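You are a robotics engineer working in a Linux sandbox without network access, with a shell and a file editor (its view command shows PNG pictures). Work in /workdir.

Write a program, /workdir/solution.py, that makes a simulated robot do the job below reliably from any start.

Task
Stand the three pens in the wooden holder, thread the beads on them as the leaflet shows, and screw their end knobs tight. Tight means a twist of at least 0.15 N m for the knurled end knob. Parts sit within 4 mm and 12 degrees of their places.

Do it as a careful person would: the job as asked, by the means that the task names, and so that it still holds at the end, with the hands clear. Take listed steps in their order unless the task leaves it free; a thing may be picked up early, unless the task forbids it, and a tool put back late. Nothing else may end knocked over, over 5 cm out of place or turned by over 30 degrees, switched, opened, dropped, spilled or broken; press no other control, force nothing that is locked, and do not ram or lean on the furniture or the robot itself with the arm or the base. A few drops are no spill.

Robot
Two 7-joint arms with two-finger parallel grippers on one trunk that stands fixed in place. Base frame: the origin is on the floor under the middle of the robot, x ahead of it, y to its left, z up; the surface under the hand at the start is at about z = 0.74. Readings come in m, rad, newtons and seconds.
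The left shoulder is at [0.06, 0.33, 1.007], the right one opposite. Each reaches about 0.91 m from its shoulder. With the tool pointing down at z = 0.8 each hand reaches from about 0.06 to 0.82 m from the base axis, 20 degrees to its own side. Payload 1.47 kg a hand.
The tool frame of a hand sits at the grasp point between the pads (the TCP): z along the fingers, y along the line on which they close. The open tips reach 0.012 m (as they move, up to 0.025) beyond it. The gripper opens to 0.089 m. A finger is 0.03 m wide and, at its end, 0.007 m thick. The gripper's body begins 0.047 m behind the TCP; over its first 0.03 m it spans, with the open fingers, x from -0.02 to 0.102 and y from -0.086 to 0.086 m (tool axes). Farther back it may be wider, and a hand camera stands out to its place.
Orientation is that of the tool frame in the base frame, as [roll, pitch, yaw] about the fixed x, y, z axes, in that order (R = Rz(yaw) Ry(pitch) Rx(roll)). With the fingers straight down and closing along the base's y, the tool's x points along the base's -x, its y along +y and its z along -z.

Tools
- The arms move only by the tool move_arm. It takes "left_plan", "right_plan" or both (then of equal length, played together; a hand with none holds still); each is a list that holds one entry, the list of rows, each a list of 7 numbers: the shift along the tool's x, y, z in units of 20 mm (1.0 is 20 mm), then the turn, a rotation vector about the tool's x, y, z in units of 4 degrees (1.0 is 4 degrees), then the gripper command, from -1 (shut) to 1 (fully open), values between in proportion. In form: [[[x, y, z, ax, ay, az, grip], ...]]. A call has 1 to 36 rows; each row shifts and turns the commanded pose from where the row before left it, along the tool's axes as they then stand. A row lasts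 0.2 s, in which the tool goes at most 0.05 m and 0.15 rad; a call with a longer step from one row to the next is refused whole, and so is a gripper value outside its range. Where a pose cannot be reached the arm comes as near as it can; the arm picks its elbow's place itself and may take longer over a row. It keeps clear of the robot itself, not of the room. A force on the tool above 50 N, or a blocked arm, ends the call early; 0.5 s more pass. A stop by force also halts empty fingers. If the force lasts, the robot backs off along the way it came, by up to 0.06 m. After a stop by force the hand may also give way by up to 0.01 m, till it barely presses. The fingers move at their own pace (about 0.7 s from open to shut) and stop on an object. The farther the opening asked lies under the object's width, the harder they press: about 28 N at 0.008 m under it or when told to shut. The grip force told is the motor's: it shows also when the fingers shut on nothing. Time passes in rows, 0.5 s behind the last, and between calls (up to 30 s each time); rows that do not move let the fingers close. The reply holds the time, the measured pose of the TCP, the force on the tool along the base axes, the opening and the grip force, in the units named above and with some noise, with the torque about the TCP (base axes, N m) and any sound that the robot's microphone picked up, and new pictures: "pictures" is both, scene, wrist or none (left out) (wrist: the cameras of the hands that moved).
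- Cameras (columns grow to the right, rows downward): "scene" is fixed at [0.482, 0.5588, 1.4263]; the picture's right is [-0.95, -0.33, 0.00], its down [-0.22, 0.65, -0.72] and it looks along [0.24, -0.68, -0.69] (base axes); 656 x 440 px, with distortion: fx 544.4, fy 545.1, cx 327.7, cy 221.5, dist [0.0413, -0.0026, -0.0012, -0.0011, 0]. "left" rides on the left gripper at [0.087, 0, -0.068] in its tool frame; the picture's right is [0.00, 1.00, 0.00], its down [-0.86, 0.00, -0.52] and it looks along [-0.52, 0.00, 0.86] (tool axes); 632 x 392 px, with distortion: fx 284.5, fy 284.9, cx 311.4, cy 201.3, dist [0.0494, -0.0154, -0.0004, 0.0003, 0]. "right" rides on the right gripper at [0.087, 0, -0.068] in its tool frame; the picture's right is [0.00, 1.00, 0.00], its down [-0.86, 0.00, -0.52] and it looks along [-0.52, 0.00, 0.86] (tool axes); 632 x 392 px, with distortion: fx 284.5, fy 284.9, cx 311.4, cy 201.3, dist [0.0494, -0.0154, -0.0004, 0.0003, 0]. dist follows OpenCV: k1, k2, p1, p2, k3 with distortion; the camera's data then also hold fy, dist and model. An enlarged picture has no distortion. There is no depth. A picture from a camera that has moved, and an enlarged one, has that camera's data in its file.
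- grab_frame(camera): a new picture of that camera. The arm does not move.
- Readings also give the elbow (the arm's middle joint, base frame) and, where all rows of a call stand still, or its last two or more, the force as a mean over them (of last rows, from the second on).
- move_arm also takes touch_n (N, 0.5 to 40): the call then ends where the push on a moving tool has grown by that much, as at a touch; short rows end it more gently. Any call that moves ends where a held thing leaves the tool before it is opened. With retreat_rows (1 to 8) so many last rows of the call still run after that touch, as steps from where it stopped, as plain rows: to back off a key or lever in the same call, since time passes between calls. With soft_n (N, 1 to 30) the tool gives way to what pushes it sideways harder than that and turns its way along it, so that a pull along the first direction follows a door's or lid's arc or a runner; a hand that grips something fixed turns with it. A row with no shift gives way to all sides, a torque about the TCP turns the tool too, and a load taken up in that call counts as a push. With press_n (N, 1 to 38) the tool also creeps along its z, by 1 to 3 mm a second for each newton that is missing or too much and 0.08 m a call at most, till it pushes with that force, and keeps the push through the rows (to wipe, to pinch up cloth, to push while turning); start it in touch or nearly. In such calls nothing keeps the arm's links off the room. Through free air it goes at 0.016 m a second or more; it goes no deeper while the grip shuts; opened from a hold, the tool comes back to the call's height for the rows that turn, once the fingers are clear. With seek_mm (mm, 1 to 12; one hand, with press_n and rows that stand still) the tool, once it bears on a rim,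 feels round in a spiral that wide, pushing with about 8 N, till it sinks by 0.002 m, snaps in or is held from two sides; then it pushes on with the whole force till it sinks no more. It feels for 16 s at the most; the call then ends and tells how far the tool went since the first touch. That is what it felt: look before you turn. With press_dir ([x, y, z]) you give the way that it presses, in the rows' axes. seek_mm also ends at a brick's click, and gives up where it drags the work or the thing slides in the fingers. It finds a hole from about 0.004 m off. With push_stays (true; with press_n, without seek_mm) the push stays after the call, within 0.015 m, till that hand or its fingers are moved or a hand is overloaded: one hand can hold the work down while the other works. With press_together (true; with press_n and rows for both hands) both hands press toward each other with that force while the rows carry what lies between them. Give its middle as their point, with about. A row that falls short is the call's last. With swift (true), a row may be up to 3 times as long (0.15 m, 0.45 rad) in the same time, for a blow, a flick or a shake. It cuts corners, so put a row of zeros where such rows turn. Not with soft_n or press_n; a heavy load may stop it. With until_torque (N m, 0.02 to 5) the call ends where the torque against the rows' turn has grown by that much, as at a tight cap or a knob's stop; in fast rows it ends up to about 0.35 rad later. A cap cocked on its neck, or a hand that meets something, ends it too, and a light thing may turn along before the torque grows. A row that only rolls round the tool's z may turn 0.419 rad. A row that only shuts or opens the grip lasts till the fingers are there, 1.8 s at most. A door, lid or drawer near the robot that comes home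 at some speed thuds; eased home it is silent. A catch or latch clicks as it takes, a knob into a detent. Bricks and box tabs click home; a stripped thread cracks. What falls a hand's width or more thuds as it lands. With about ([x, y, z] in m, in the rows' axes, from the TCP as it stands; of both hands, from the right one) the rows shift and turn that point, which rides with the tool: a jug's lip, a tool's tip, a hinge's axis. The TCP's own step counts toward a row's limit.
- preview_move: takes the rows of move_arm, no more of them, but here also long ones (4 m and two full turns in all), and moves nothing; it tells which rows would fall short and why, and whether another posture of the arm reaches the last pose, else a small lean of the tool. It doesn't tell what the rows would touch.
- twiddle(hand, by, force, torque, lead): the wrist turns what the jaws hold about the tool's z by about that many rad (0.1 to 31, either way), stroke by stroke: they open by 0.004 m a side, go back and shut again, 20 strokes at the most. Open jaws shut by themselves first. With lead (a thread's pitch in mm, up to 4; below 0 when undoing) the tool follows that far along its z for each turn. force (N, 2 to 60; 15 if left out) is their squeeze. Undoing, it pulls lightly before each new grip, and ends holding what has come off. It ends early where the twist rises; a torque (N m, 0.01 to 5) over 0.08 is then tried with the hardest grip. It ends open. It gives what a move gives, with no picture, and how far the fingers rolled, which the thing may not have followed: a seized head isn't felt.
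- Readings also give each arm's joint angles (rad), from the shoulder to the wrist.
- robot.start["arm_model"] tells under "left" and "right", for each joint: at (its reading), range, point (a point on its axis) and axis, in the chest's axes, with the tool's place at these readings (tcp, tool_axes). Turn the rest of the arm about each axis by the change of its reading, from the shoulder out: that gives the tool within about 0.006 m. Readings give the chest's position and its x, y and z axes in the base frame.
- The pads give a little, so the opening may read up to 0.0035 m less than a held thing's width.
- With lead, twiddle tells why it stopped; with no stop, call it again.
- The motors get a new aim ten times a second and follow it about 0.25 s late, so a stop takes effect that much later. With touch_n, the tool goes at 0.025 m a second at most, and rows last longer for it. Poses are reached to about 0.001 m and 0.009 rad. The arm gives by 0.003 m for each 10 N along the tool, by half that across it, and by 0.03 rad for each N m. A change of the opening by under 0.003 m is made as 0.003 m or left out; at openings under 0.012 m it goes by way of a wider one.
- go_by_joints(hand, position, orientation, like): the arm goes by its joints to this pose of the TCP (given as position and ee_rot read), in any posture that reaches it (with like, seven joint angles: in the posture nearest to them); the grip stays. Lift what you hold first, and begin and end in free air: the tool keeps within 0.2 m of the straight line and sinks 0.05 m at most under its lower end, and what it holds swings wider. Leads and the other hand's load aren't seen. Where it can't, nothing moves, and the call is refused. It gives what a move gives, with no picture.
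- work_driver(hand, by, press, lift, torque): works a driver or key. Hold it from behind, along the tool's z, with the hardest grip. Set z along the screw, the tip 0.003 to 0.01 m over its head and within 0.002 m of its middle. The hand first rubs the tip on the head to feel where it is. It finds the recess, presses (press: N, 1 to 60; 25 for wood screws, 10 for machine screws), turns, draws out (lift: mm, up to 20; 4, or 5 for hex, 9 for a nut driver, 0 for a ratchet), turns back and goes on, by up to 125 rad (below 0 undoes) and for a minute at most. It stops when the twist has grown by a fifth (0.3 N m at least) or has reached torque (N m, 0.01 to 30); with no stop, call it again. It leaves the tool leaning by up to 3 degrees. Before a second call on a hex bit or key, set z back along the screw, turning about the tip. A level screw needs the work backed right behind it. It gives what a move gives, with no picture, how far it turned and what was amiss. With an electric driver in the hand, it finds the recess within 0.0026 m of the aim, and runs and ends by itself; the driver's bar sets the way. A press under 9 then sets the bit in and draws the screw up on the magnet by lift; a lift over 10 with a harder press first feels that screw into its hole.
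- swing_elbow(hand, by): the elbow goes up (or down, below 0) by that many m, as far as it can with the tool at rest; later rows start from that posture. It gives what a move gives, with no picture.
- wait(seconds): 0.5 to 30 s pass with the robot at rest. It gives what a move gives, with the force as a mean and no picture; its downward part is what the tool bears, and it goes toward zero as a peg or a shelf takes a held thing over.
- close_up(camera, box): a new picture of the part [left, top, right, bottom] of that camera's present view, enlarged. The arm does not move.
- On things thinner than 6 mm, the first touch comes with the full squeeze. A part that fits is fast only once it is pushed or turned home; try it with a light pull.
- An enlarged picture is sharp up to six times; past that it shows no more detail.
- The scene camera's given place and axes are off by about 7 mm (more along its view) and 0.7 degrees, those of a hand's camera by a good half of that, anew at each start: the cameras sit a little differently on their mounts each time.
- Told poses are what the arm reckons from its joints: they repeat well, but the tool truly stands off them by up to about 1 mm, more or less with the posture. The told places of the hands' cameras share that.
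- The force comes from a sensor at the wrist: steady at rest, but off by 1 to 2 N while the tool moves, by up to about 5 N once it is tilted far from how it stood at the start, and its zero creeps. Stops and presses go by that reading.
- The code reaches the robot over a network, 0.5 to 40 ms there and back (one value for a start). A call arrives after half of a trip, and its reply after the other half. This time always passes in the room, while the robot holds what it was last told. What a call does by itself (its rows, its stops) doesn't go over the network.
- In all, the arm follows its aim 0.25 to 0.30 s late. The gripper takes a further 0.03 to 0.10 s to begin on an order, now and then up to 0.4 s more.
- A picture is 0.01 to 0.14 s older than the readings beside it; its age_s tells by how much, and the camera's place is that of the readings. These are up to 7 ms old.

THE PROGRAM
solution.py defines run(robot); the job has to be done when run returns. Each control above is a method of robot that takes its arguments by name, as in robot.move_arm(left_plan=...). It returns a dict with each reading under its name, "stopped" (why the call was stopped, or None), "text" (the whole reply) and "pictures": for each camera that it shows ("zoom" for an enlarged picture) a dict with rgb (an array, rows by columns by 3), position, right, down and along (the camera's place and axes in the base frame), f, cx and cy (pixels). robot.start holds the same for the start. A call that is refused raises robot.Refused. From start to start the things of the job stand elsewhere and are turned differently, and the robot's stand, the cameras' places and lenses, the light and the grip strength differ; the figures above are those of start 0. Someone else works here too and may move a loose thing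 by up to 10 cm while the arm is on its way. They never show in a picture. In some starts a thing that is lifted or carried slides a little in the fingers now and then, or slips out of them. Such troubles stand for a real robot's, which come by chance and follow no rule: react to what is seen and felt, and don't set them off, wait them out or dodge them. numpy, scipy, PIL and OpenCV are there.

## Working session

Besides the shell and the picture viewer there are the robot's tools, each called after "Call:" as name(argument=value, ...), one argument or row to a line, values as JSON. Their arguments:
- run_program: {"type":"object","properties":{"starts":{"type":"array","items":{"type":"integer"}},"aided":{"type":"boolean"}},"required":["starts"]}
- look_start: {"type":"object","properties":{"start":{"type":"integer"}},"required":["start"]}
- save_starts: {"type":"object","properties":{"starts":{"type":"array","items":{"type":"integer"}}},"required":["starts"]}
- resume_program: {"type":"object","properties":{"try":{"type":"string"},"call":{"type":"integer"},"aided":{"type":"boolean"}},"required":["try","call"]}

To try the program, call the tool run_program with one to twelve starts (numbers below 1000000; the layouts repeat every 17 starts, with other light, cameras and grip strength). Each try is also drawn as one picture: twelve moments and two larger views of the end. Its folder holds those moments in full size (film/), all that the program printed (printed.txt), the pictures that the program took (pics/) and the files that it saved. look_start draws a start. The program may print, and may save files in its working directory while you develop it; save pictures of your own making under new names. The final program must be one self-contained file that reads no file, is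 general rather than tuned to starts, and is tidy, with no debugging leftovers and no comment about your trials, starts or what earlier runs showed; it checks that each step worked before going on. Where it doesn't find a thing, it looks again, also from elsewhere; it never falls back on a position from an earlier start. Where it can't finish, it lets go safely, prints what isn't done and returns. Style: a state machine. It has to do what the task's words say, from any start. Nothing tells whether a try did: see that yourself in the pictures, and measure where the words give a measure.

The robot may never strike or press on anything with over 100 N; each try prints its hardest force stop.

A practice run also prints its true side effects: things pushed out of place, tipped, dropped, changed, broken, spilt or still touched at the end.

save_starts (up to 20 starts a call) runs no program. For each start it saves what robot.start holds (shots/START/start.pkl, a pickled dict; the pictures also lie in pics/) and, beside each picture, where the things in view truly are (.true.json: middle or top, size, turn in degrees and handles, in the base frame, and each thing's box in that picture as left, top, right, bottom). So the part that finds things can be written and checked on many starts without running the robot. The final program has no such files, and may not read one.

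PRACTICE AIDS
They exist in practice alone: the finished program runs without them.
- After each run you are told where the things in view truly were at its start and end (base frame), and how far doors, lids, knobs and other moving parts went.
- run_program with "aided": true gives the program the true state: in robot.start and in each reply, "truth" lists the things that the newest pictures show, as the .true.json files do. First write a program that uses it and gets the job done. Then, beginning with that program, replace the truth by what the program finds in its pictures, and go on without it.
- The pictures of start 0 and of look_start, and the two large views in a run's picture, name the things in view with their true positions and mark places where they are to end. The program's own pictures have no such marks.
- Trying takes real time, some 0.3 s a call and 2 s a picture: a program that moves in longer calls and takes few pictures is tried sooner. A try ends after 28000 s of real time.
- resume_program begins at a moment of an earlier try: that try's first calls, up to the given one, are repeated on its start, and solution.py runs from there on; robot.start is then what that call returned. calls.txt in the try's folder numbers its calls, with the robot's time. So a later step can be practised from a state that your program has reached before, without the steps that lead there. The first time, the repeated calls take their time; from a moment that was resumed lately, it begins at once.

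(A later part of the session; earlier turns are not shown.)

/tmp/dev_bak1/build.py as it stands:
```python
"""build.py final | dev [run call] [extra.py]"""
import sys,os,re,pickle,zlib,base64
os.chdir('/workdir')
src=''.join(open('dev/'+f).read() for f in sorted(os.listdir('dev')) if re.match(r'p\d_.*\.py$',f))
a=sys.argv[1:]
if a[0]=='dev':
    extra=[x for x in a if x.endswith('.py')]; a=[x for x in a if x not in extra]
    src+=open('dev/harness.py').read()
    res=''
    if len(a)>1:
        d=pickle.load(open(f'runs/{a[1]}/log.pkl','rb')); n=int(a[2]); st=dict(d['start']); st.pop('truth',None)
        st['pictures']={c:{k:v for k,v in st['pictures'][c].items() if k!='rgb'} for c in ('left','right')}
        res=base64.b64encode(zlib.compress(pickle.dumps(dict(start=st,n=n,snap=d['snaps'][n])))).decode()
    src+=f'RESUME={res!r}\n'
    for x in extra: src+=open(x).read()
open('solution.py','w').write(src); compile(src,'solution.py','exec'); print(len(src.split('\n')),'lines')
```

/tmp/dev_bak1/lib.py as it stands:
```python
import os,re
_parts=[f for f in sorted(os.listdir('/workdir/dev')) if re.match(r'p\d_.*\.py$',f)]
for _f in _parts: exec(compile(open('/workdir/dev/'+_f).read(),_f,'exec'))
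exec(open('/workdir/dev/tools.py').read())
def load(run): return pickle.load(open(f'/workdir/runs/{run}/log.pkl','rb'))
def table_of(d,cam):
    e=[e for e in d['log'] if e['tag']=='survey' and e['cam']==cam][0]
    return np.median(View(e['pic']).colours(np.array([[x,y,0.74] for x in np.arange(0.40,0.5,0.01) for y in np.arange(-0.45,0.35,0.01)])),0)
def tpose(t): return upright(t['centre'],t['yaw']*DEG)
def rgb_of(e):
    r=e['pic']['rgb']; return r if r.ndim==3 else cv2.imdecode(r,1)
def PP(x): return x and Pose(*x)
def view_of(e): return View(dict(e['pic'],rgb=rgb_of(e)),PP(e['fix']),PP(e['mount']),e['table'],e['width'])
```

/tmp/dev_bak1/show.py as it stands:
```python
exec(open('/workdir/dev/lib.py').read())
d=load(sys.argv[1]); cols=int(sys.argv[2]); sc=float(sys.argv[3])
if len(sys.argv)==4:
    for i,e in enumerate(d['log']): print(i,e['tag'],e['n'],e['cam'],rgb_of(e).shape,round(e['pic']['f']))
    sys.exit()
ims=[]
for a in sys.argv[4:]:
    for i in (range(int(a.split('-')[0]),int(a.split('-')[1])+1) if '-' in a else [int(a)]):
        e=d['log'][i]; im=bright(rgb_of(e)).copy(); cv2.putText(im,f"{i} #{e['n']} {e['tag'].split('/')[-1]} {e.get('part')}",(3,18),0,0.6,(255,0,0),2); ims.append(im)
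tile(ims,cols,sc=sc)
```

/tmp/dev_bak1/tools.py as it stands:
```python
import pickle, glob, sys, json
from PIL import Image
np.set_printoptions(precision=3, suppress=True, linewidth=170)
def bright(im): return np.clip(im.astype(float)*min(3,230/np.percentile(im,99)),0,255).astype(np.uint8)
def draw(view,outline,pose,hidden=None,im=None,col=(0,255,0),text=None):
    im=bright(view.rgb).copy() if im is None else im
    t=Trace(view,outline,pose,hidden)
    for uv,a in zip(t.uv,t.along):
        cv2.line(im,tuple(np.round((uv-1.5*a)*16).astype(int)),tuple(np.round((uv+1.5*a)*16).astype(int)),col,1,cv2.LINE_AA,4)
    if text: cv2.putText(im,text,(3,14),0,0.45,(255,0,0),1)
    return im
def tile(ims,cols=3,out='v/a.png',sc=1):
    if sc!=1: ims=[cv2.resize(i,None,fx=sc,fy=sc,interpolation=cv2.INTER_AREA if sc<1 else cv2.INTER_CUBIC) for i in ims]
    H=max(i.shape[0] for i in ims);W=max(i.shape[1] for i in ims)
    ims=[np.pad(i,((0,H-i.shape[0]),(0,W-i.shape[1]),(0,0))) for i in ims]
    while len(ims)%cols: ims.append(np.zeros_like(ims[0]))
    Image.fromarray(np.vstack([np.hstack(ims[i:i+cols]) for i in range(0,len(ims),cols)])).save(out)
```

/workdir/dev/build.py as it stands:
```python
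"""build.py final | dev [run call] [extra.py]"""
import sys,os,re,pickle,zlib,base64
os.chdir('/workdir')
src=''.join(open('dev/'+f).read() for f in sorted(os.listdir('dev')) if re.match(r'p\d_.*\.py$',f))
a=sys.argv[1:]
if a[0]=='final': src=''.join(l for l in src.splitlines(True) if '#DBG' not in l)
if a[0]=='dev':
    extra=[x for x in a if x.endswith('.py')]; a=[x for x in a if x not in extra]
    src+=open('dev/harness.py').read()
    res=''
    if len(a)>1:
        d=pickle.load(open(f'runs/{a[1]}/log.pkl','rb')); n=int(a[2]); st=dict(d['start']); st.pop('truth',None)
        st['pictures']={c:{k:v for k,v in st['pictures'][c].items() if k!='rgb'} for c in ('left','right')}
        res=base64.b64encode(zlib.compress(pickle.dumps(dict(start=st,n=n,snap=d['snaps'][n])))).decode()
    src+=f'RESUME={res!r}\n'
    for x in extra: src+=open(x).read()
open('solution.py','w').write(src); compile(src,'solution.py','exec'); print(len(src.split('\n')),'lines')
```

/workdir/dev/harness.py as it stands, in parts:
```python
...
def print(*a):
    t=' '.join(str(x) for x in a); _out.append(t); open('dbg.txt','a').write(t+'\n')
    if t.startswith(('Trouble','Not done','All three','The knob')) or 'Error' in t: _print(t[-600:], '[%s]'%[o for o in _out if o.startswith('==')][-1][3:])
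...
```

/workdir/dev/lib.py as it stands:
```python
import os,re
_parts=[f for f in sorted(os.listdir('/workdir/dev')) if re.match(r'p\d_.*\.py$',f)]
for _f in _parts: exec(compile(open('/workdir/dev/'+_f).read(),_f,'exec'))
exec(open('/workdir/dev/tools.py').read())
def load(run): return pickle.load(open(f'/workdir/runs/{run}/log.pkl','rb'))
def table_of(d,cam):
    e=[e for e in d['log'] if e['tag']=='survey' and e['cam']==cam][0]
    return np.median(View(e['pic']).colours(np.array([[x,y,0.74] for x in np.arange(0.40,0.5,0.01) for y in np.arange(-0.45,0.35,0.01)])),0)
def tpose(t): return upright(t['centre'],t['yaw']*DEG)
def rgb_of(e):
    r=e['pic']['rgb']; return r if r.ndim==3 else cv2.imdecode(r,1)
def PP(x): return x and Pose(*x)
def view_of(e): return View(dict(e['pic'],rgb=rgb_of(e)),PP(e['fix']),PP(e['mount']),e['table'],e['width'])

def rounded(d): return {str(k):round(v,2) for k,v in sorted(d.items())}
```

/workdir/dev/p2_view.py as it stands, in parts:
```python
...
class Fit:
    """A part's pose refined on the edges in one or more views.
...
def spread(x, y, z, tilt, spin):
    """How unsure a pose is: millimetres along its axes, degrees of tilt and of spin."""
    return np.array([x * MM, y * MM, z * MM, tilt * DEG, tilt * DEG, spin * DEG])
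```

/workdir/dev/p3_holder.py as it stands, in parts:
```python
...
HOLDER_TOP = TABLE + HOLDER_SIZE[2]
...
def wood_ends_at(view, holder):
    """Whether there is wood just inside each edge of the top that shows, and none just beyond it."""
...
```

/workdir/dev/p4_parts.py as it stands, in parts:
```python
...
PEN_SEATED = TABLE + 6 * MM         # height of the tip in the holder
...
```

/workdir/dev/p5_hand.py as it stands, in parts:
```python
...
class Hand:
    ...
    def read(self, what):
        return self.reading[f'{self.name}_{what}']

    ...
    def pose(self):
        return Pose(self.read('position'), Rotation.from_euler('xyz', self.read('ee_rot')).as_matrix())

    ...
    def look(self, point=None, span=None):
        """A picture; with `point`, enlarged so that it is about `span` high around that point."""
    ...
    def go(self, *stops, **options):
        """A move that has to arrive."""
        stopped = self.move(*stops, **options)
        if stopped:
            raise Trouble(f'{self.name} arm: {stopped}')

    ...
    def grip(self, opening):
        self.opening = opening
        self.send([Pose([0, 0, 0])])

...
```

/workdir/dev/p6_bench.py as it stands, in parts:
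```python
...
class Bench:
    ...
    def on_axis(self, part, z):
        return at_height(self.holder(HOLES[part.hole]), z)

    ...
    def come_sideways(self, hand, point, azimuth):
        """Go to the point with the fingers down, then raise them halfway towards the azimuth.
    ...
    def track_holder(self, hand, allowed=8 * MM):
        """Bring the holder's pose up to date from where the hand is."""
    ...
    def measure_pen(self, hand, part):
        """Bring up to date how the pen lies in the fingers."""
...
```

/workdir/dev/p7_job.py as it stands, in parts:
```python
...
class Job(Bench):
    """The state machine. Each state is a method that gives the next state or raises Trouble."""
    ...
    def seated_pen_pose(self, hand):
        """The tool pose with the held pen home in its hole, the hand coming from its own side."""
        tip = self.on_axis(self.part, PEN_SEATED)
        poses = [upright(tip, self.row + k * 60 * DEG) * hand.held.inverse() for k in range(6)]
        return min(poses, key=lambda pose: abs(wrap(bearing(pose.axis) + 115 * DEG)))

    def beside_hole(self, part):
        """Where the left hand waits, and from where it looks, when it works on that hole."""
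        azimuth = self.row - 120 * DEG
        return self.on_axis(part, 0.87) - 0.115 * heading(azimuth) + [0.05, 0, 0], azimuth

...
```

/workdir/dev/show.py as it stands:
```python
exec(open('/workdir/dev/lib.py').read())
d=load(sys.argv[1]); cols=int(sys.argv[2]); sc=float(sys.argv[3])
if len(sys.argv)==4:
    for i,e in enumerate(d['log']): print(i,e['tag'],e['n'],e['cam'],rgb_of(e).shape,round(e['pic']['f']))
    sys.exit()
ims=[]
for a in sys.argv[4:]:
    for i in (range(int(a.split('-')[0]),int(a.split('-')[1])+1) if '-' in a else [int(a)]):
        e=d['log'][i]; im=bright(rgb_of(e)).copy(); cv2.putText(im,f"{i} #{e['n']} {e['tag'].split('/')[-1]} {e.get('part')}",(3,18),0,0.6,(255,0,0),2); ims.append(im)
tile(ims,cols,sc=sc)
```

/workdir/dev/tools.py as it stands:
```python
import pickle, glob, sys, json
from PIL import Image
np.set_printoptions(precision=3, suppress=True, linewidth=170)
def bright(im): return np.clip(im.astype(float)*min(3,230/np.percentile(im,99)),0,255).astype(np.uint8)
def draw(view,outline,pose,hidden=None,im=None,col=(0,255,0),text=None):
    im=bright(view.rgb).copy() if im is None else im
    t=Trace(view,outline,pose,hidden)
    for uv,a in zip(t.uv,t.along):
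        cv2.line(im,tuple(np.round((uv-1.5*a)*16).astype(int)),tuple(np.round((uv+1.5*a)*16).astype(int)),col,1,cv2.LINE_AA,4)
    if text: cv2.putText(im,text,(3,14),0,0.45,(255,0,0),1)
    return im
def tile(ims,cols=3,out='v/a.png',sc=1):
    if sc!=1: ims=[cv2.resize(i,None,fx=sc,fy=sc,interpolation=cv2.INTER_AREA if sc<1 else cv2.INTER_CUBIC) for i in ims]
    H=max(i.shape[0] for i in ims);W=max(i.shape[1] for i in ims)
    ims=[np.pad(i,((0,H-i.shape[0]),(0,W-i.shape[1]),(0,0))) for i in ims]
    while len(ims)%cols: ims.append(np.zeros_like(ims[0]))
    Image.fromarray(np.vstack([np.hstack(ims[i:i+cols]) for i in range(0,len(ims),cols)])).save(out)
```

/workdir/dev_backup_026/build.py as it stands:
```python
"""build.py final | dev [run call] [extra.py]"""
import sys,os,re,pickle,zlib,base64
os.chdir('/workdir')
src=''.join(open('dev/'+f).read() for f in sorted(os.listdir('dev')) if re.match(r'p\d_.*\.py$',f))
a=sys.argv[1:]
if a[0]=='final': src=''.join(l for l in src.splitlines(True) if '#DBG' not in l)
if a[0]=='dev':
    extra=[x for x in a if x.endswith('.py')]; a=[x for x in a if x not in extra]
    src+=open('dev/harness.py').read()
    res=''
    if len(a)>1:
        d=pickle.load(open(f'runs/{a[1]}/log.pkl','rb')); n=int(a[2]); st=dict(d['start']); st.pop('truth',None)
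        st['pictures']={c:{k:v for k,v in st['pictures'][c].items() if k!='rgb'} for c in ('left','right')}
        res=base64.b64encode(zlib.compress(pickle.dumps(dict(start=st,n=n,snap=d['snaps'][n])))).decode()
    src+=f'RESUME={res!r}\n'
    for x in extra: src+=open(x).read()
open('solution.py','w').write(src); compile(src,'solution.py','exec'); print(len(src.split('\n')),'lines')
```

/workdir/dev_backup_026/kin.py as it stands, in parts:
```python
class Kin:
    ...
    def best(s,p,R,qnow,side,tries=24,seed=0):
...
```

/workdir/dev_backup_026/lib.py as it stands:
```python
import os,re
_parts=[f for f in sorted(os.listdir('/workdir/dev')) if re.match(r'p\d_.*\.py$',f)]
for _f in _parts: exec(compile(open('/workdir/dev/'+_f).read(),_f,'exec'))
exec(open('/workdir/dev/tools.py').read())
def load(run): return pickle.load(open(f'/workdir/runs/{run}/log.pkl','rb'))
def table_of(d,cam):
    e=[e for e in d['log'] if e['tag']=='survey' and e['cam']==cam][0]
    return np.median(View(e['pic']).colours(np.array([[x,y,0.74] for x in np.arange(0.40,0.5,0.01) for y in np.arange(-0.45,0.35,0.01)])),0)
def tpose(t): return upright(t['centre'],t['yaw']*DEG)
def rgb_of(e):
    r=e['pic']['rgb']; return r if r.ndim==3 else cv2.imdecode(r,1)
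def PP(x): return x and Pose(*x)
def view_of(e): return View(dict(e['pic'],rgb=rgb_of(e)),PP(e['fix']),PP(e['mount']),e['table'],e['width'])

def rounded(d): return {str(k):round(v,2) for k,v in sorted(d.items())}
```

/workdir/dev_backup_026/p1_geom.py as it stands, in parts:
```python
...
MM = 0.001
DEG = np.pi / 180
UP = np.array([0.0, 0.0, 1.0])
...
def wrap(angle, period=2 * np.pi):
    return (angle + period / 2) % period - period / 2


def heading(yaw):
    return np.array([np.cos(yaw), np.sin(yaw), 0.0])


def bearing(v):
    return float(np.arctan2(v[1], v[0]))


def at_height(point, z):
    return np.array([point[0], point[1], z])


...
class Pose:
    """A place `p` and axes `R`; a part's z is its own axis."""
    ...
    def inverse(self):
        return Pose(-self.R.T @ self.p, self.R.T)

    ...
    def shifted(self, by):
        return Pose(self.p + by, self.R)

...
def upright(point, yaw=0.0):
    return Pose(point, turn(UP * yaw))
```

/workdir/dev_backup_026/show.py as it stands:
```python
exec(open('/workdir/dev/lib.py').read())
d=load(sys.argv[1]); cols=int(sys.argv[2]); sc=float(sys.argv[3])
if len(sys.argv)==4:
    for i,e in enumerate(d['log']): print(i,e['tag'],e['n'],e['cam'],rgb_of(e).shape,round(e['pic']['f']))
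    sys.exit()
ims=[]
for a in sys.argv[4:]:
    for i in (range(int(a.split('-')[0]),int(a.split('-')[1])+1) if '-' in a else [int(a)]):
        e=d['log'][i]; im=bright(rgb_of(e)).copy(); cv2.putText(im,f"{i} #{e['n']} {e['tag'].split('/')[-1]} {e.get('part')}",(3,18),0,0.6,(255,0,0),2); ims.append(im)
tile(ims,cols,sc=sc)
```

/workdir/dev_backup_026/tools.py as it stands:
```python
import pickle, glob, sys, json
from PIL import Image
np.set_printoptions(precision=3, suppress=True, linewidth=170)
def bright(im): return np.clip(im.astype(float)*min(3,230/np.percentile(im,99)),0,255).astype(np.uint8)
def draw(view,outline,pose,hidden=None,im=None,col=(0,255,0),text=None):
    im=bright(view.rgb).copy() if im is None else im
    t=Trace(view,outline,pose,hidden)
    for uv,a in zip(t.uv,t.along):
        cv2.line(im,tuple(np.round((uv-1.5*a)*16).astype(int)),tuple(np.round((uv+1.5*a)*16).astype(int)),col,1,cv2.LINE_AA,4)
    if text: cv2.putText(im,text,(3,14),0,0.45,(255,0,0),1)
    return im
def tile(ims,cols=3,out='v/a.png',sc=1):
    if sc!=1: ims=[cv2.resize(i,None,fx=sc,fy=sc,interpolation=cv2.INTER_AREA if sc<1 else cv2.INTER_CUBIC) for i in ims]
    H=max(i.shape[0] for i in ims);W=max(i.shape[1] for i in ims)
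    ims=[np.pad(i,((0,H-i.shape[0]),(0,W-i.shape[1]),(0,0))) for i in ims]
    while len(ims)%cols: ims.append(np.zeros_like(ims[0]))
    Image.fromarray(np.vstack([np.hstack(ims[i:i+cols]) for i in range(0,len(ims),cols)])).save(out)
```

View /workdir/v/a.png

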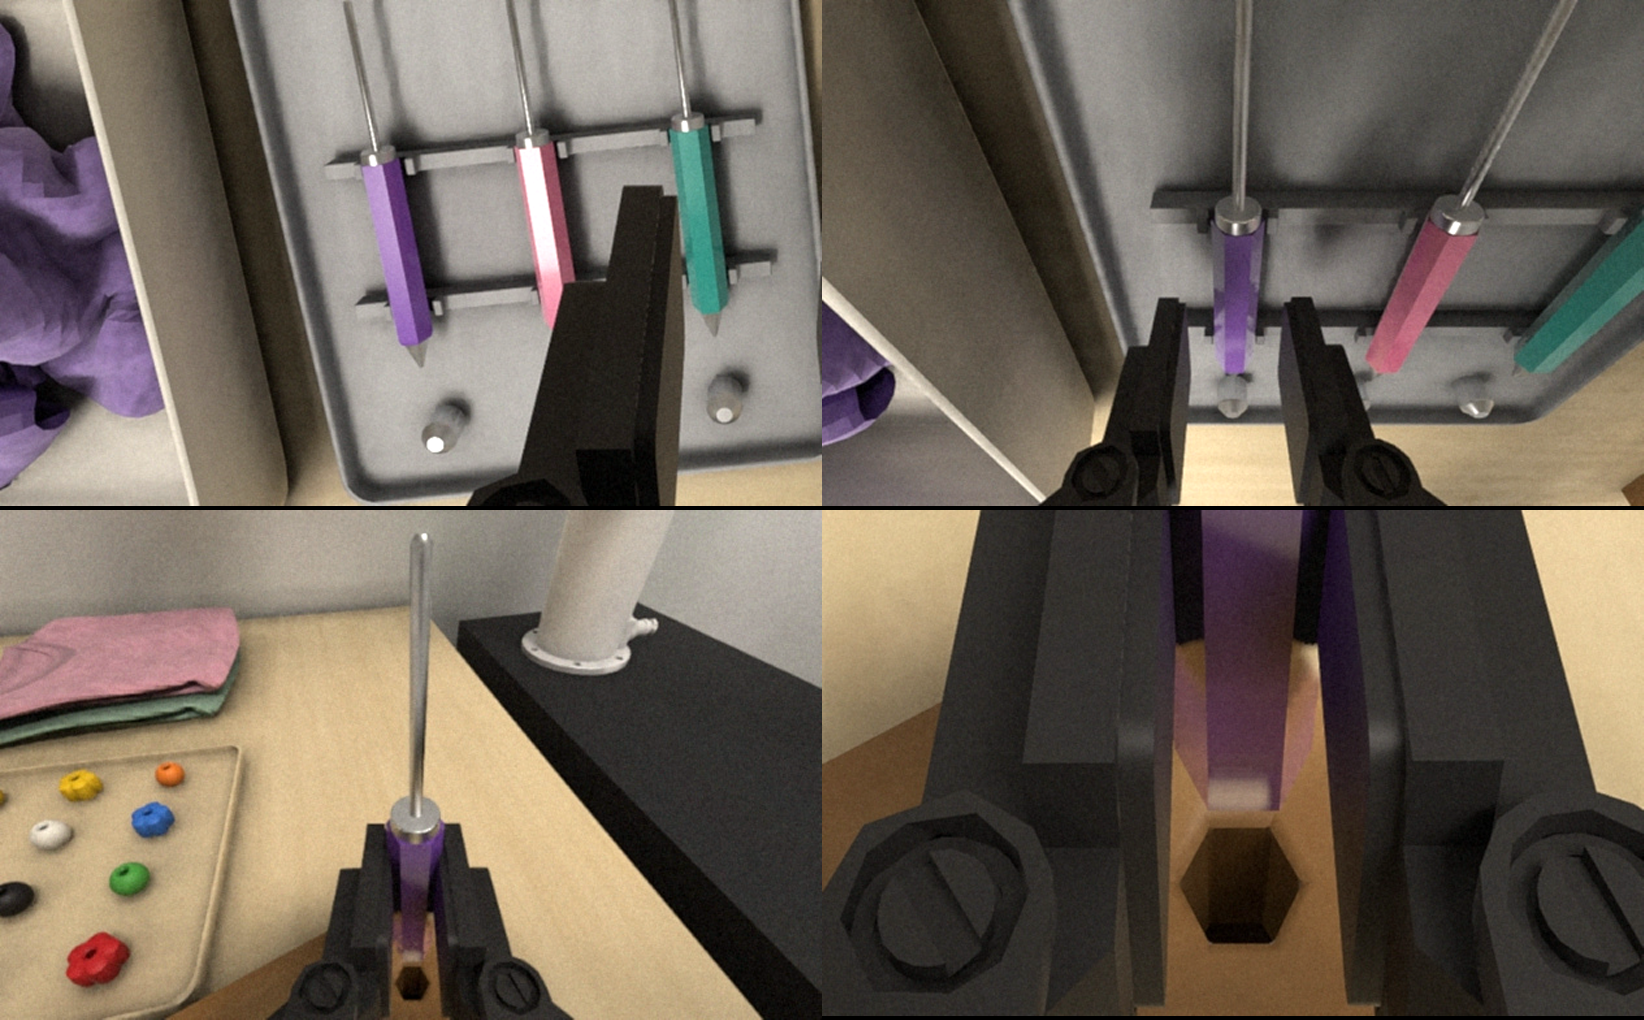

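```bash
cd /workdir && cat > dev/x3.py <<'E'
def _pen(job):
    r=job.left.robot._r.grab_frame(camera='left'); T={x['name']:x for x in r['truth']}; job.left.robot.n+=1
    p=T.get(job.part.colour+' bead pen'); H=T['wooden pen holder']
    return 'foot',round((p['foot_top_z'][0]-PEN_SEATED)/MM),'spin',round(wrap(p['yaw']-H['yaw'],60)),'tilt',p['tilt'],'c',p['centre'][:2],'H',H['centre'][:2],H['yaw']
def stand_pen(self):
    hand, part = self.hand, self.part
    depth = HOLDER_TOP - PEN_SEATED
    waiting, azimuth = self.beside_hole(part)
    self.come_sideways(hand, waiting, azimuth)
    self.track_holder(hand)
    hand.go(Pose(waiting, self.seated_pen_pose(hand).R))
    for spin,off in TRIALS:
        self.measure_pen(hand, part)
        hand.go(self.seated_pen_pose(hand).shifted(UP * (depth + 0.018)))
        self.measure_pen(hand, part)
        ax=upright(self.on_axis(part,0))
        seated=(ax*upright([0,0,0],spin*DEG)*ax.inverse()*self.seated_pen_pose(hand)).shifted(np.array(off)*MM)
        hand.go(seated.shifted(UP * (depth + 0.003)), step=0.01)
        hand.go(seated.shifted(UP * 0.025), step=0.003)
        hand.look(self.on_axis(part,HOLDER_TOP),0.04)
        _print('trial',spin,off,_pen(self))
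        hand.grip(0.017); t=_pen(self); _print('  loose',hand.width,t)
        base=hand.aim
        for r in (3,5):
            if t[1]<10: break
            hand.go(*[base.shifted(r*MM*heading(a)) for a in np.arange(0,4*np.pi,np.pi/4)],base); t=_pen(self); _print('  wiggle',r,t)
        hand.look()
        if t[1]<10: return None
        hand.grip(0); _print('  regrip',hand.width,_pen(self))
        hand.go(hand.aim.shifted(UP*0.03),step=0.006)
        hand.held=hand.held*Pose([0,0,-0.002])
    return None
Job.stand_pen=stand_pen
TRIALS=[(25,[0,0,0]),(15,[1,1,0]),(10,[0,-1.5,0]),(6,[1.5,0,0]),(0,[0,1.5,0])]
E
python dev/build.py dev 027_start11 67 dev/x3.py
```

```text
2015 lines
```

Call:
resume_program(
  try="027_start11",
  call=67,
  aided=true,
)

```text
start 11: the program ran to its end; ended at 140 s after 17 calls; force stops 0; side effects: none; picture: runs/028_start11/film.png
truly, at the start (base frame, m): wooden pen holder middle [0.635, 0.086, 0.761], turned -175.0 degrees; pink bead pen middle [0.613, 0.3, 0.758], turned 1.0 degrees; white round bead middle [0.563, -0.15, 0.752], turned -93.0 degrees; red flower bead middle [0.507, -0.055, 0.752], turned -93.0 degrees; yellow round bead middle [0.621, -0.198, 0.752], turned -93.0 degrees; teal bead pen middle [0.614, 0.244, 0.758], turned 1.0 degrees; orange round bead middle [0.501, -0.193, 0.752], turned -93.0 degrees; white flower bead middle [0.625, -0.107, 0.752], turned -93.0 degrees; blue round bead middle [0.567, -0.058, 0.752], turned -93.0 degrees; purple bead pen middle [0.612, 0.356, 0.758], turned 1.0 degrees; green round bead middle [0.505, -0.101, 0.752], turned -93.0 degrees; yellow flower bead middle [0.561, -0.196, 0.752], turned -93.0 degrees; pink round bead middle [0.627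, -0.06, 0.752], turned -93.0 degrees; knurled end knob middle [0.51, 0.354, 0.752], turned 91.0 degrees; knurled end knob middle [0.511, 0.298, 0.752], turned 91.0 degrees; knurled end knob middle [0.512, 0.242, 0.752], turned 91.0 degrees
truly, at the end (base frame, m): wooden pen holder middle [0.415, 0.02, 0.761], turned -164.0 degrees; pink bead pen middle [0.613, 0.3, 0.758], turned 22.0 degrees; white round bead middle [0.563, -0.15, 0.752], turned -93.0 degrees; red flower bead middle [0.507, -0.055, 0.752], turned -93.0 degrees; yellow round bead middle [0.621, -0.198, 0.752], turned -93.0 degrees; teal bead pen middle [0.614, 0.244, 0.758], turned 22.0 degrees; orange round bead middle [0.501, -0.193, 0.752], turned -93.0 degrees; white flower bead middle [0.625, -0.107, 0.752], turned -93.0 degrees; blue round bead middle [0.567, -0.058, 0.752], turned -93.0 degrees; purple bead pen middle [0.362, 0.005, 0.816], turned -104.0 degrees; green round bead middle [0.505, -0.101, 0.752], turned -93.0 degrees; yellow flower bead middle [0.561, -0.196, 0.752], turned -93.0 degrees; pink round bead middle [0.627, -0.06, 0.752], turned -93.0 degrees; knurled end knob middle [0.51, 0.354, 0.752], turned 91.0 degrees; knurled end knob middle [0.511, 0.298, 0.752], turned 91.0 degrees; knurled end knob middle [0.512, 0.242, 0.752], turned 91.0 degrees
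trial 25 [0, 0, 0] ('foot', 25, 'spin', 25, 'tilt', 1, 'c', [0.362, 0.004], 'H', [0.415, 0.02], -164.0)
  loose 0.0172 ('foot', 22, 'spin', 23, 'tilt', 1, 'c', [0.362, 0.004], 'H', [0.415, 0.02], -164.0)
  wiggle 3 ('foot', 0, 'spin', 0, 'tilt', 1, 'c', [0.362, 0.005], 'H', [0.415, 0.02], -164.0)
```

```bash
cd /workdir && cat > dev/x3.py <<'E'
def _pen(job):
    r=job.left.robot._r.grab_frame(camera='left'); T={x['name']:x for x in r['truth']}; job.left.robot.n+=1
    p=T.get(job.part.colour+' bead pen'); H=T['wooden pen holder']
    return round((p['foot_top_z'][0]-PEN_SEATED)/MM),round(wrap(p['yaw']-H['yaw'],60)),p['tilt']
def stand_pen(self):
    hand, part = self.hand, self.part
    depth = HOLDER_TOP - PEN_SEATED
    waiting, azimuth = self.beside_hole(part)
    self.come_sideways(hand, waiting, azimuth)
    self.track_holder(hand)
    hand.go(Pose(waiting, self.seated_pen_pose(hand).R))
    self.measure_pen(hand, part)
    hand.go(self.seated_pen_pose(hand).shifted(UP * (depth + 0.018)))
    self.measure_pen(hand, part)
    home=self.seated_pen_pose(hand)
    for spin,off,opening,rs in TRIALS:
        ax=upright(self.on_axis(part,0))
        seated=(ax*upright([0,0,0],spin*DEG)*ax.inverse()*home).shifted(np.array(off)*MM)
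        hand.go(seated.shifted(UP * 0.029), step=0.01)
        hand.go(seated.shifted(UP * 0.025), step=0.003)
        out=[spin,off,opening,_pen(self)]
        hand.grip(opening*MM); t=_pen(self); out+=['loose',t]
        base=hand.aim
        for r in rs:
            if t[0]<10: break
            hand.go(*[base.shifted(abs(r)*MM*heading(a*np.sign(r))) for a in np.arange(0,2*np.pi+.1,np.pi/4)],base); t=_pen(self); out+=[r,t]
        _print(*out)
        if t[0]>=10: 
            hand.look(); return None
        hand.go(home.shifted(UP*0.025),home.shifted(UP*0.002),step=0.006)
        hand.grip(0)
        hand.go(home.shifted(UP*0.031),step=0.006); home=home.shifted(UP*0.002)
        home=home.shifted(-UP*0.002); hand.held=hand.held
    return None
Job.stand_pen=stand_pen
TRIALS=[(0,[0,1.5,0],17,(3,)*4),(6,[1.5,0,0],17,(3,)*4),(-10,[0,-1.5,0],17,(3,)*4),(15,[1,1,0],17,(3,)*4),(20,[-1,1,0],17,(3,)*4),(-15,[-2,0,0],17,(3,)*4),(25,[0,0,0],17,(-3,)*5),(30,[0,0,0],17,(3,)*5),(30,[1,-1,0],17,(4,)*5)]
E
sed -i 's/hand.go(home.shifted(UP\*0.025),home.shifted(UP\*0.002),step=0.006)/hand.go(home.shifted(UP*0.025),home,step=0.006)/' dev/x3.py
python dev/build.py dev 027_start11 67 dev/x3.py
```

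```text
2017 lines
```

Call:
resume_program(
  try="027_start11",
  call=67,
  aided=true,
)

```text
start 11: the program ran to its end; ended at 217 s after 84 calls; force stops 0; side effects: beading pen purple is still touched; picture: runs/029_start11/film.png
truly, at the start (base frame, m): wooden pen holder middle [0.635, 0.086, 0.761], turned -175.0 degrees; pink bead pen middle [0.613, 0.3, 0.758], turned 1.0 degrees; white round bead middle [0.563, -0.15, 0.752], turned -93.0 degrees; red flower bead middle [0.507, -0.055, 0.752], turned -93.0 degrees; yellow round bead middle [0.621, -0.198, 0.752], turned -93.0 degrees; teal bead pen middle [0.614, 0.244, 0.758], turned 1.0 degrees; orange round bead middle [0.501, -0.193, 0.752], turned -93.0 degrees; white flower bead middle [0.625, -0.107, 0.752], turned -93.0 degrees; blue round bead middle [0.567, -0.058, 0.752], turned -93.0 degrees; purple bead pen middle [0.612, 0.356, 0.758], turned 1.0 degrees; green round bead middle [0.505, -0.101, 0.752], turned -93.0 degrees; yellow flower bead middle [0.561, -0.196, 0.752], turned -93.0 degrees; pink round bead middle [0.627, -0.06, 0.752], turned -93.0 degrees; knurled end knob middle [0.51, 0.354, 0.752], turned 91.0 degrees; knurled end knob middle [0.511, 0.298, 0.752], turned 91.0 degrees; knurled end knob middle [0.512, 0.242, 0.752], turned 91.0 degrees
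truly, at the end (base frame, m): wooden pen holder middle [0.415, 0.02, 0.761], turned -164.0 degrees; pink bead pen middle [0.613, 0.3, 0.758], turned 22.0 degrees; white round bead middle [0.563, -0.15, 0.752], turned -93.0 degrees; red flower bead middle [0.507, -0.055, 0.752], turned -93.0 degrees; yellow round bead middle [0.621, -0.198, 0.752], turned -93.0 degrees; teal bead pen middle [0.614, 0.244, 0.758], turned 22.0 degrees; orange round bead middle [0.501, -0.193, 0.752], turned -93.0 degrees; white flower bead middle [0.625, -0.107, 0.752], turned -93.0 degrees; blue round bead middle [0.567, -0.058, 0.752], turned -93.0 degrees; purple bead pen middle [0.362, 0.005, 0.846], turned -44.0 degrees; green round bead middle [0.505, -0.101, 0.752], turned -93.0 degrees; yellow flower bead middle [0.561, -0.196, 0.752], turned -93.0 degrees; pink round bead middle [0.627, -0.06, 0.752], turned -93.0 degrees; knurled end knob middle [0.51, 0.354, 0.752], turned 91.0 degrees; knurled end knob middle [0.511, 0.298, 0.752], turned 91.0 degrees; knurled end knob middle [0.512, 0.242, 0.752], turned 91.0 degrees
0 [0, 1.5, 0] 17 (24, -1, 1) loose (0, 2, 0)
6 [1.5, 0, 0] 17 (25, 8, 0) loose (0, 0, 1)
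-10 [0, -1.5, 0] 17 (25, -10, 0) loose (0, 0, 2)
15 [1, 1, 0] 17 (25, 15, 1) loose (0, 0, 1)
20 [-1, 1, 0] 17 (25, 20, 0) loose (0, 0, 0)
-15 [-2, 0, 0] 17 (25, -15, 0) loose (0, 0, 0)
25 [0, 0, 0] 17 (25, 25, 0) loose (22, 22, 1) -3 (0, 0, 2)
30 [0, 0, 0] 17 (25, -30, 2) loose (0, 0, 0)
30 [1, -1, 0] 17 (25, -30, 0) loose (22, 27, 1) 4 (0, 0, 2)
```

```bash
cd /workdir && python - <<'E'
exec(open('/workdir/dev/lib.py').read())
import collections
for run in ('027_start11','027_start8','027_start4'):
    d=load(run); best=collections.defaultdict(lambda:(0,))
    for n,tag,call,h,q,el,tcp,clock in d['joints']:
        k=(h,tag)
        moved = True
        if abs(el[1])>best[k][0]: best[k]=(round(abs(el[1]),3),n,np.round(el,2).tolist(),np.round(tcp,2).tolist(),np.round(q,1).tolist())
    seen=set()
    for k,v in sorted(best.items(),key=lambda kv:-kv[1][0]):
        if v[0]>0.385 and (k[0],tuple(v[2])) not in seen: print(run[-7:],k,v); seen.add((k[0],tuple(v[2])))
E
grep -n "" runs/027_start4/dbg.txt | grep -A16 "start_knob knob of the purple" | cut -c1-200 | head -40; python dev/show.py 027_start4 3 1 | awk '$3>555 && $3<600'
```

```text
start11 ('left', 'hold_pen/use/park/travel') (0.469, 577, [0.02, 0.47, 1.27], [0.46, 0.34, 0.96], [-2.2, 0.6, 2.2, 2.4, -0.5, 1.0, -0.1])
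start11 ('left', 'stand_pen') (0.463, 116, [0.22, 0.46, 1.22], [0.44, 0.12, 0.87], [-0.9, 0.6, 0.9, 2.3, 0.9, 1.1, -2.5])
start11 ('right', 'find_part/use/park/travel') (0.44, 434, [0.11, -0.44, 1.28], [0.4, -0.12, 0.94], [-1.5, 0.5, 2.2, 2.4, -0.5, 1.1, 0.6])
start11 ('left', 'run_down/stroke') (0.425, 508, [0.31, 0.43, 1.14], [0.47, 0.03, 0.91], [-0.6, 1.1, 1.7, 1.9, -1.1, 1.5, -1.9])
start11 ('left', 'tighten_knob/stroke') (0.422, 528, [0.3, 0.42, 1.15], [0.47, 0.03, 0.9], [-0.6, 1.1, 1.6, 1.9, -1.1, 1.4, -1.5])
start11 ('left', 'start_knob') (0.416, 469, [0.28, 0.42, 1.19], [0.47, 0.03, 0.91], [-0.6, 0.9, 1.6, 1.9, -0.9, 1.3, -1.6])
start11 ('left', 'pick_turned') (0.399, 457, [0.2, 0.4, 1.26], [0.51, 0.3, 0.77], [-0.7, 0.4, 0.7, 2.3, -0.5, 0.6, 0.4])
start11 ('right', 'survey') (0.398, 3, [0.1, -0.4, 1.3], [0.44, -0.15, 1.03], [1.5, -0.3, -0.9, 2.1, -0.3, 1.3, -2.5])
start11 ('left', 'hold_pen/use/park') (0.394, 578, [0.01, 0.39, 1.29], [0.46, 0.34, 0.96], [-2.6, 0.4, 2.6, 2.4, -0.2, 0.9, -0.3])
start11 ('left', 'pick_turned/travel') (0.391, 454, [0.18, 0.39, 1.27], [0.51, 0.3, 0.8], [-0.7, 0.3, 0.8, 2.3, -0.4, 0.6, 0.3])
start11 ('right', 'find_part/use/park') (0.386, 447, [0.01, -0.39, 1.3], [0.46, -0.34, 0.96], [-2.6, 0.4, 2.6, 2.4, -0.1, 0.9, -0.4])
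_start8 ('left', 'stand_pen') (0.528, 132, [0.26, 0.53, 1.11], [0.48, 0.1, 0.82], [-0.9, 1.1, 1.1, 2.1, 0.5, 0.9, -2.2])
_start8 ('left', 'stand_pen/come_sideways') (0.448, 122, [0.23, 0.45, 1.22], [0.55, 0.15, 0.87], [-0.8, 0.7, 1.0, 2.0, 0.3, 0.9, -1.9])
_start8 ('left', 'check_part/withdraw') (0.446, 136, [0.23, 0.45, 1.23], [0.55, 0.15, 0.88], [-0.8, 0.6, 1.1, 2.0, 0.3, 0.9, -1.9])
_start8 ('left', 'run_down/stroke') (0.428, 496, [0.29, 0.43, 1.18], [0.42, 0.02, 0.91], [-0.6, 1.0, 1.7, 2.1, -1.0, 1.4, -1.9])
_start8 ('left', 'tighten_knob/stroke') (0.427, 546, [0.29, 0.43, 1.17], [0.42, 0.02, 0.9], [-0.6, 1.0, 1.7, 2.1, -1.0, 1.4, -1.9])
_start8 ('right', 'find_part/use/park/travel') (0.396, 348, [0.01, -0.4, 1.29], [0.46, -0.34, 0.96], [0.6, -0.4, -0.6, 2.4, -0.2, 0.9, -0.3])
_start4 ('left', 'tighten_knob/park/travel') (0.602, 554, [0.08, 0.6, 1.13], [0.46, 0.34, 0.96], [-1.7, 1.2, 2.0, 2.4, -1.1, 1.5, 0.3])
_start4 ('left', 'stand_pen') (0.522, 96, [0.23, 0.52, 1.15], [0.49, 0.13, 0.87], [-1.0, 1.0, 1.1, 2.1, 0.6, 1.0, -2.2])
_start4 ('right', 'survey') (0.474, 1, [0.07, -0.47, 1.27], [0.41, -0.22, 1.05], [1.4, -0.6, -0.8, 2.2, -0.4, 1.4, -2.4])
_start4 ('left', 'tighten_knob/park') (0.454, 555, [0.02, 0.45, 1.27], [0.46, 0.34, 0.96], [-2.2, 0.6, 2.3, 2.4, -0.4, 1.0, -0.1])
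_start4 ('left', 'tighten_knob/stroke') (0.431, 538, [0.32, 0.43, 1.12], [0.41, 0.02, 0.9], [-0.6, 1.2, 1.8, 2.0, -1.2, 1.6, -1.8])
_start4 ('left', 'stand_pen/come_sideways') (0.426, 94, [0.19, 0.43, 1.25], [0.49, 0.13, 0.87], [-0.9, 0.5, 1.1, 2.2, 0.5, 0.8, -2.0])
_start4 ('left', 'check_part/withdraw') (0.42, 108, [0.19, 0.42, 1.26], [0.49, 0.13, 0.88], [-0.9, 0.5, 1.1, 2.2, 0.5, 0.9, -2.0])
252:== 573 start_knob knob of the purple pen t=838
253:   holder moved 7.5
254:   rod [2.103 0.5   0.001] {'edge': 0.34, 'rod': 0.59, 'top': 0.2}
255:   held [-0.872  0.125 18.601] [-0.431  0.    18.046] [ 0.013 -0.009 -1.   ] [0.93] 0.0139
256:   held [-0.848  0.106 18.563] [-0.447  0.11  18.139] [ 0.014 -0.006 -1.   ] [0.89] 0.0139
257:   miss [-0.272 -0.239  2.628]
258:   depth 1.17 [ 0.428  0.261 -1.172]
259:   threaded [-6.072  4.584 -3.922] {'flat': 0.41, 'rim': 0.33, 'shoulder': 0.25}
260:Trouble: the knob of the purple pen is not in its place.
261:== 585 recover knob of the purple pen t=856
262:== 587 find_part knob of the purple pen t=858
263:   candidate [ 0.371 -0.042  0.752] [0.48, 0.37, 0.56, 0.5] [ 0.369 -0.042  0.752] [ 0.049  0.037 -0.998]
264:Trouble: the knob of the purple pen cannot be reached.
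265:== 591 recover knob of the purple pen t=864
266:== 593 find_part knob of the purple pen t=870
267:   candidate [ 0.197 -0.254  0.752] [0.6, 0.56, 0.68, 0.65] [ 0.201 -0.249  0.752] [-0.498  0.582 -0.643]
268:Trouble: the knob of the purple pen cannot be reached.
156 find_part/see_turned/knob_spots 564 left (389, 632, 3) 747
157 find_part/see_turned 565 left (389, 632, 3) 1398
158 pick_turned/refit_turned 567 left (389, 632, 3) 1155
159 pick_turned/refit_turned 569 left (389, 632, 3) 1355
160 start_knob/bring_over_rod/track_holder 575 left (392, 632, 3) 284
161 start_knob/bring_over_rod/see_rod 576 left (389, 632, 3) 1560
162 start_knob/bring_over_rod/measure_turned 577 left (389, 632, 3) 1163
163 start_knob/bring_over_rod/measure_turned 579 left (389, 632, 3) 1172
164 check_part/see_threaded 585 left (389, 632, 3) 1235
165 find_part/see_turned/knob_spots 589 left (389, 632, 3) 789
166 find_part/see_turned/knob_spots 590 left (389, 632, 3) 820
167 find_part/see_turned 591 left (389, 632, 3) 1588
168 find_part/see_turned/knob_spots 595 left (389, 632, 3) 756
169 find_part/see_turned/knob_spots 596 left (389, 632, 3) 776
170 find_part/see_turned 597 left (389, 632, 3) 1614
```

```bash
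cd /workdir && python - <<'E'
exec(open('/workdir/dev/lib.py').read())
d=load('027_start4'); ims=[]
e=d['log'][160]; v=view_of(e); t=[x for x in e['truth'] if 'holder' in x['name']][0]; T=upright(at_height(t['centre'],HOLDER_TOP),t['yaw']*DEG)
H0=PP(e['holder']); H1=PP(d['log'][161]['holder']); print(T.p,H0.p,H1.p,t['yaw'],bearing(H0.R[:,0])/DEG,bearing(H1.R[:,0])/DEG)
im=draw(v,holder_outline,H1,behind_fingers); im=draw(v,holder_outline,T,behind_fingers,im=im,col=(0,0,255)); ims.append(im)
ims.append(bright(rgb_of(d['log'][161])))
d=load('027_start11'); e=d['log'][-1]; print(e['tag'],e['n']); v=view_of(e); t=[x for x in e['truth'] if 'holder' in x['name']][0]; T=upright(at_height(t['centre'],HOLDER_TOP),t['yaw']*DEG)
H0=PP(e['holder']); print(T.p,H0.p,t['yaw'],bearing(H0.R[:,0])/DEG)
ims.append(draw(v,holder_outline,H0,behind_fingers))
f=Fit([v], holder_outline, H0, spread(5, 5, 0.3, 0.05, 4), behind_fingers, reaches=(10, 7, 4, 3, 2)); print(f.support,f.count,wood_ends_at(v,f.pose),f.pose.p)
ims.append(bright(rgb_of(load('027_start4')['log'][164])))
tile(ims,2,sc=1.3)
E
```

```text
[0.413 0.017 0.782] [0.413 0.019 0.782] [0.415 0.015 0.782] 16.0 16.546200130261912 14.00426316702587
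hold_pen/track_holder 582
[0.416 0.016 0.782] [0.416 0.016 0.782] -164.0 -164.41352231741112
{'end': 0.9826572110032548, 'side': 0.8163073299364624} 100 False [0.416 0.016 0.782]
```

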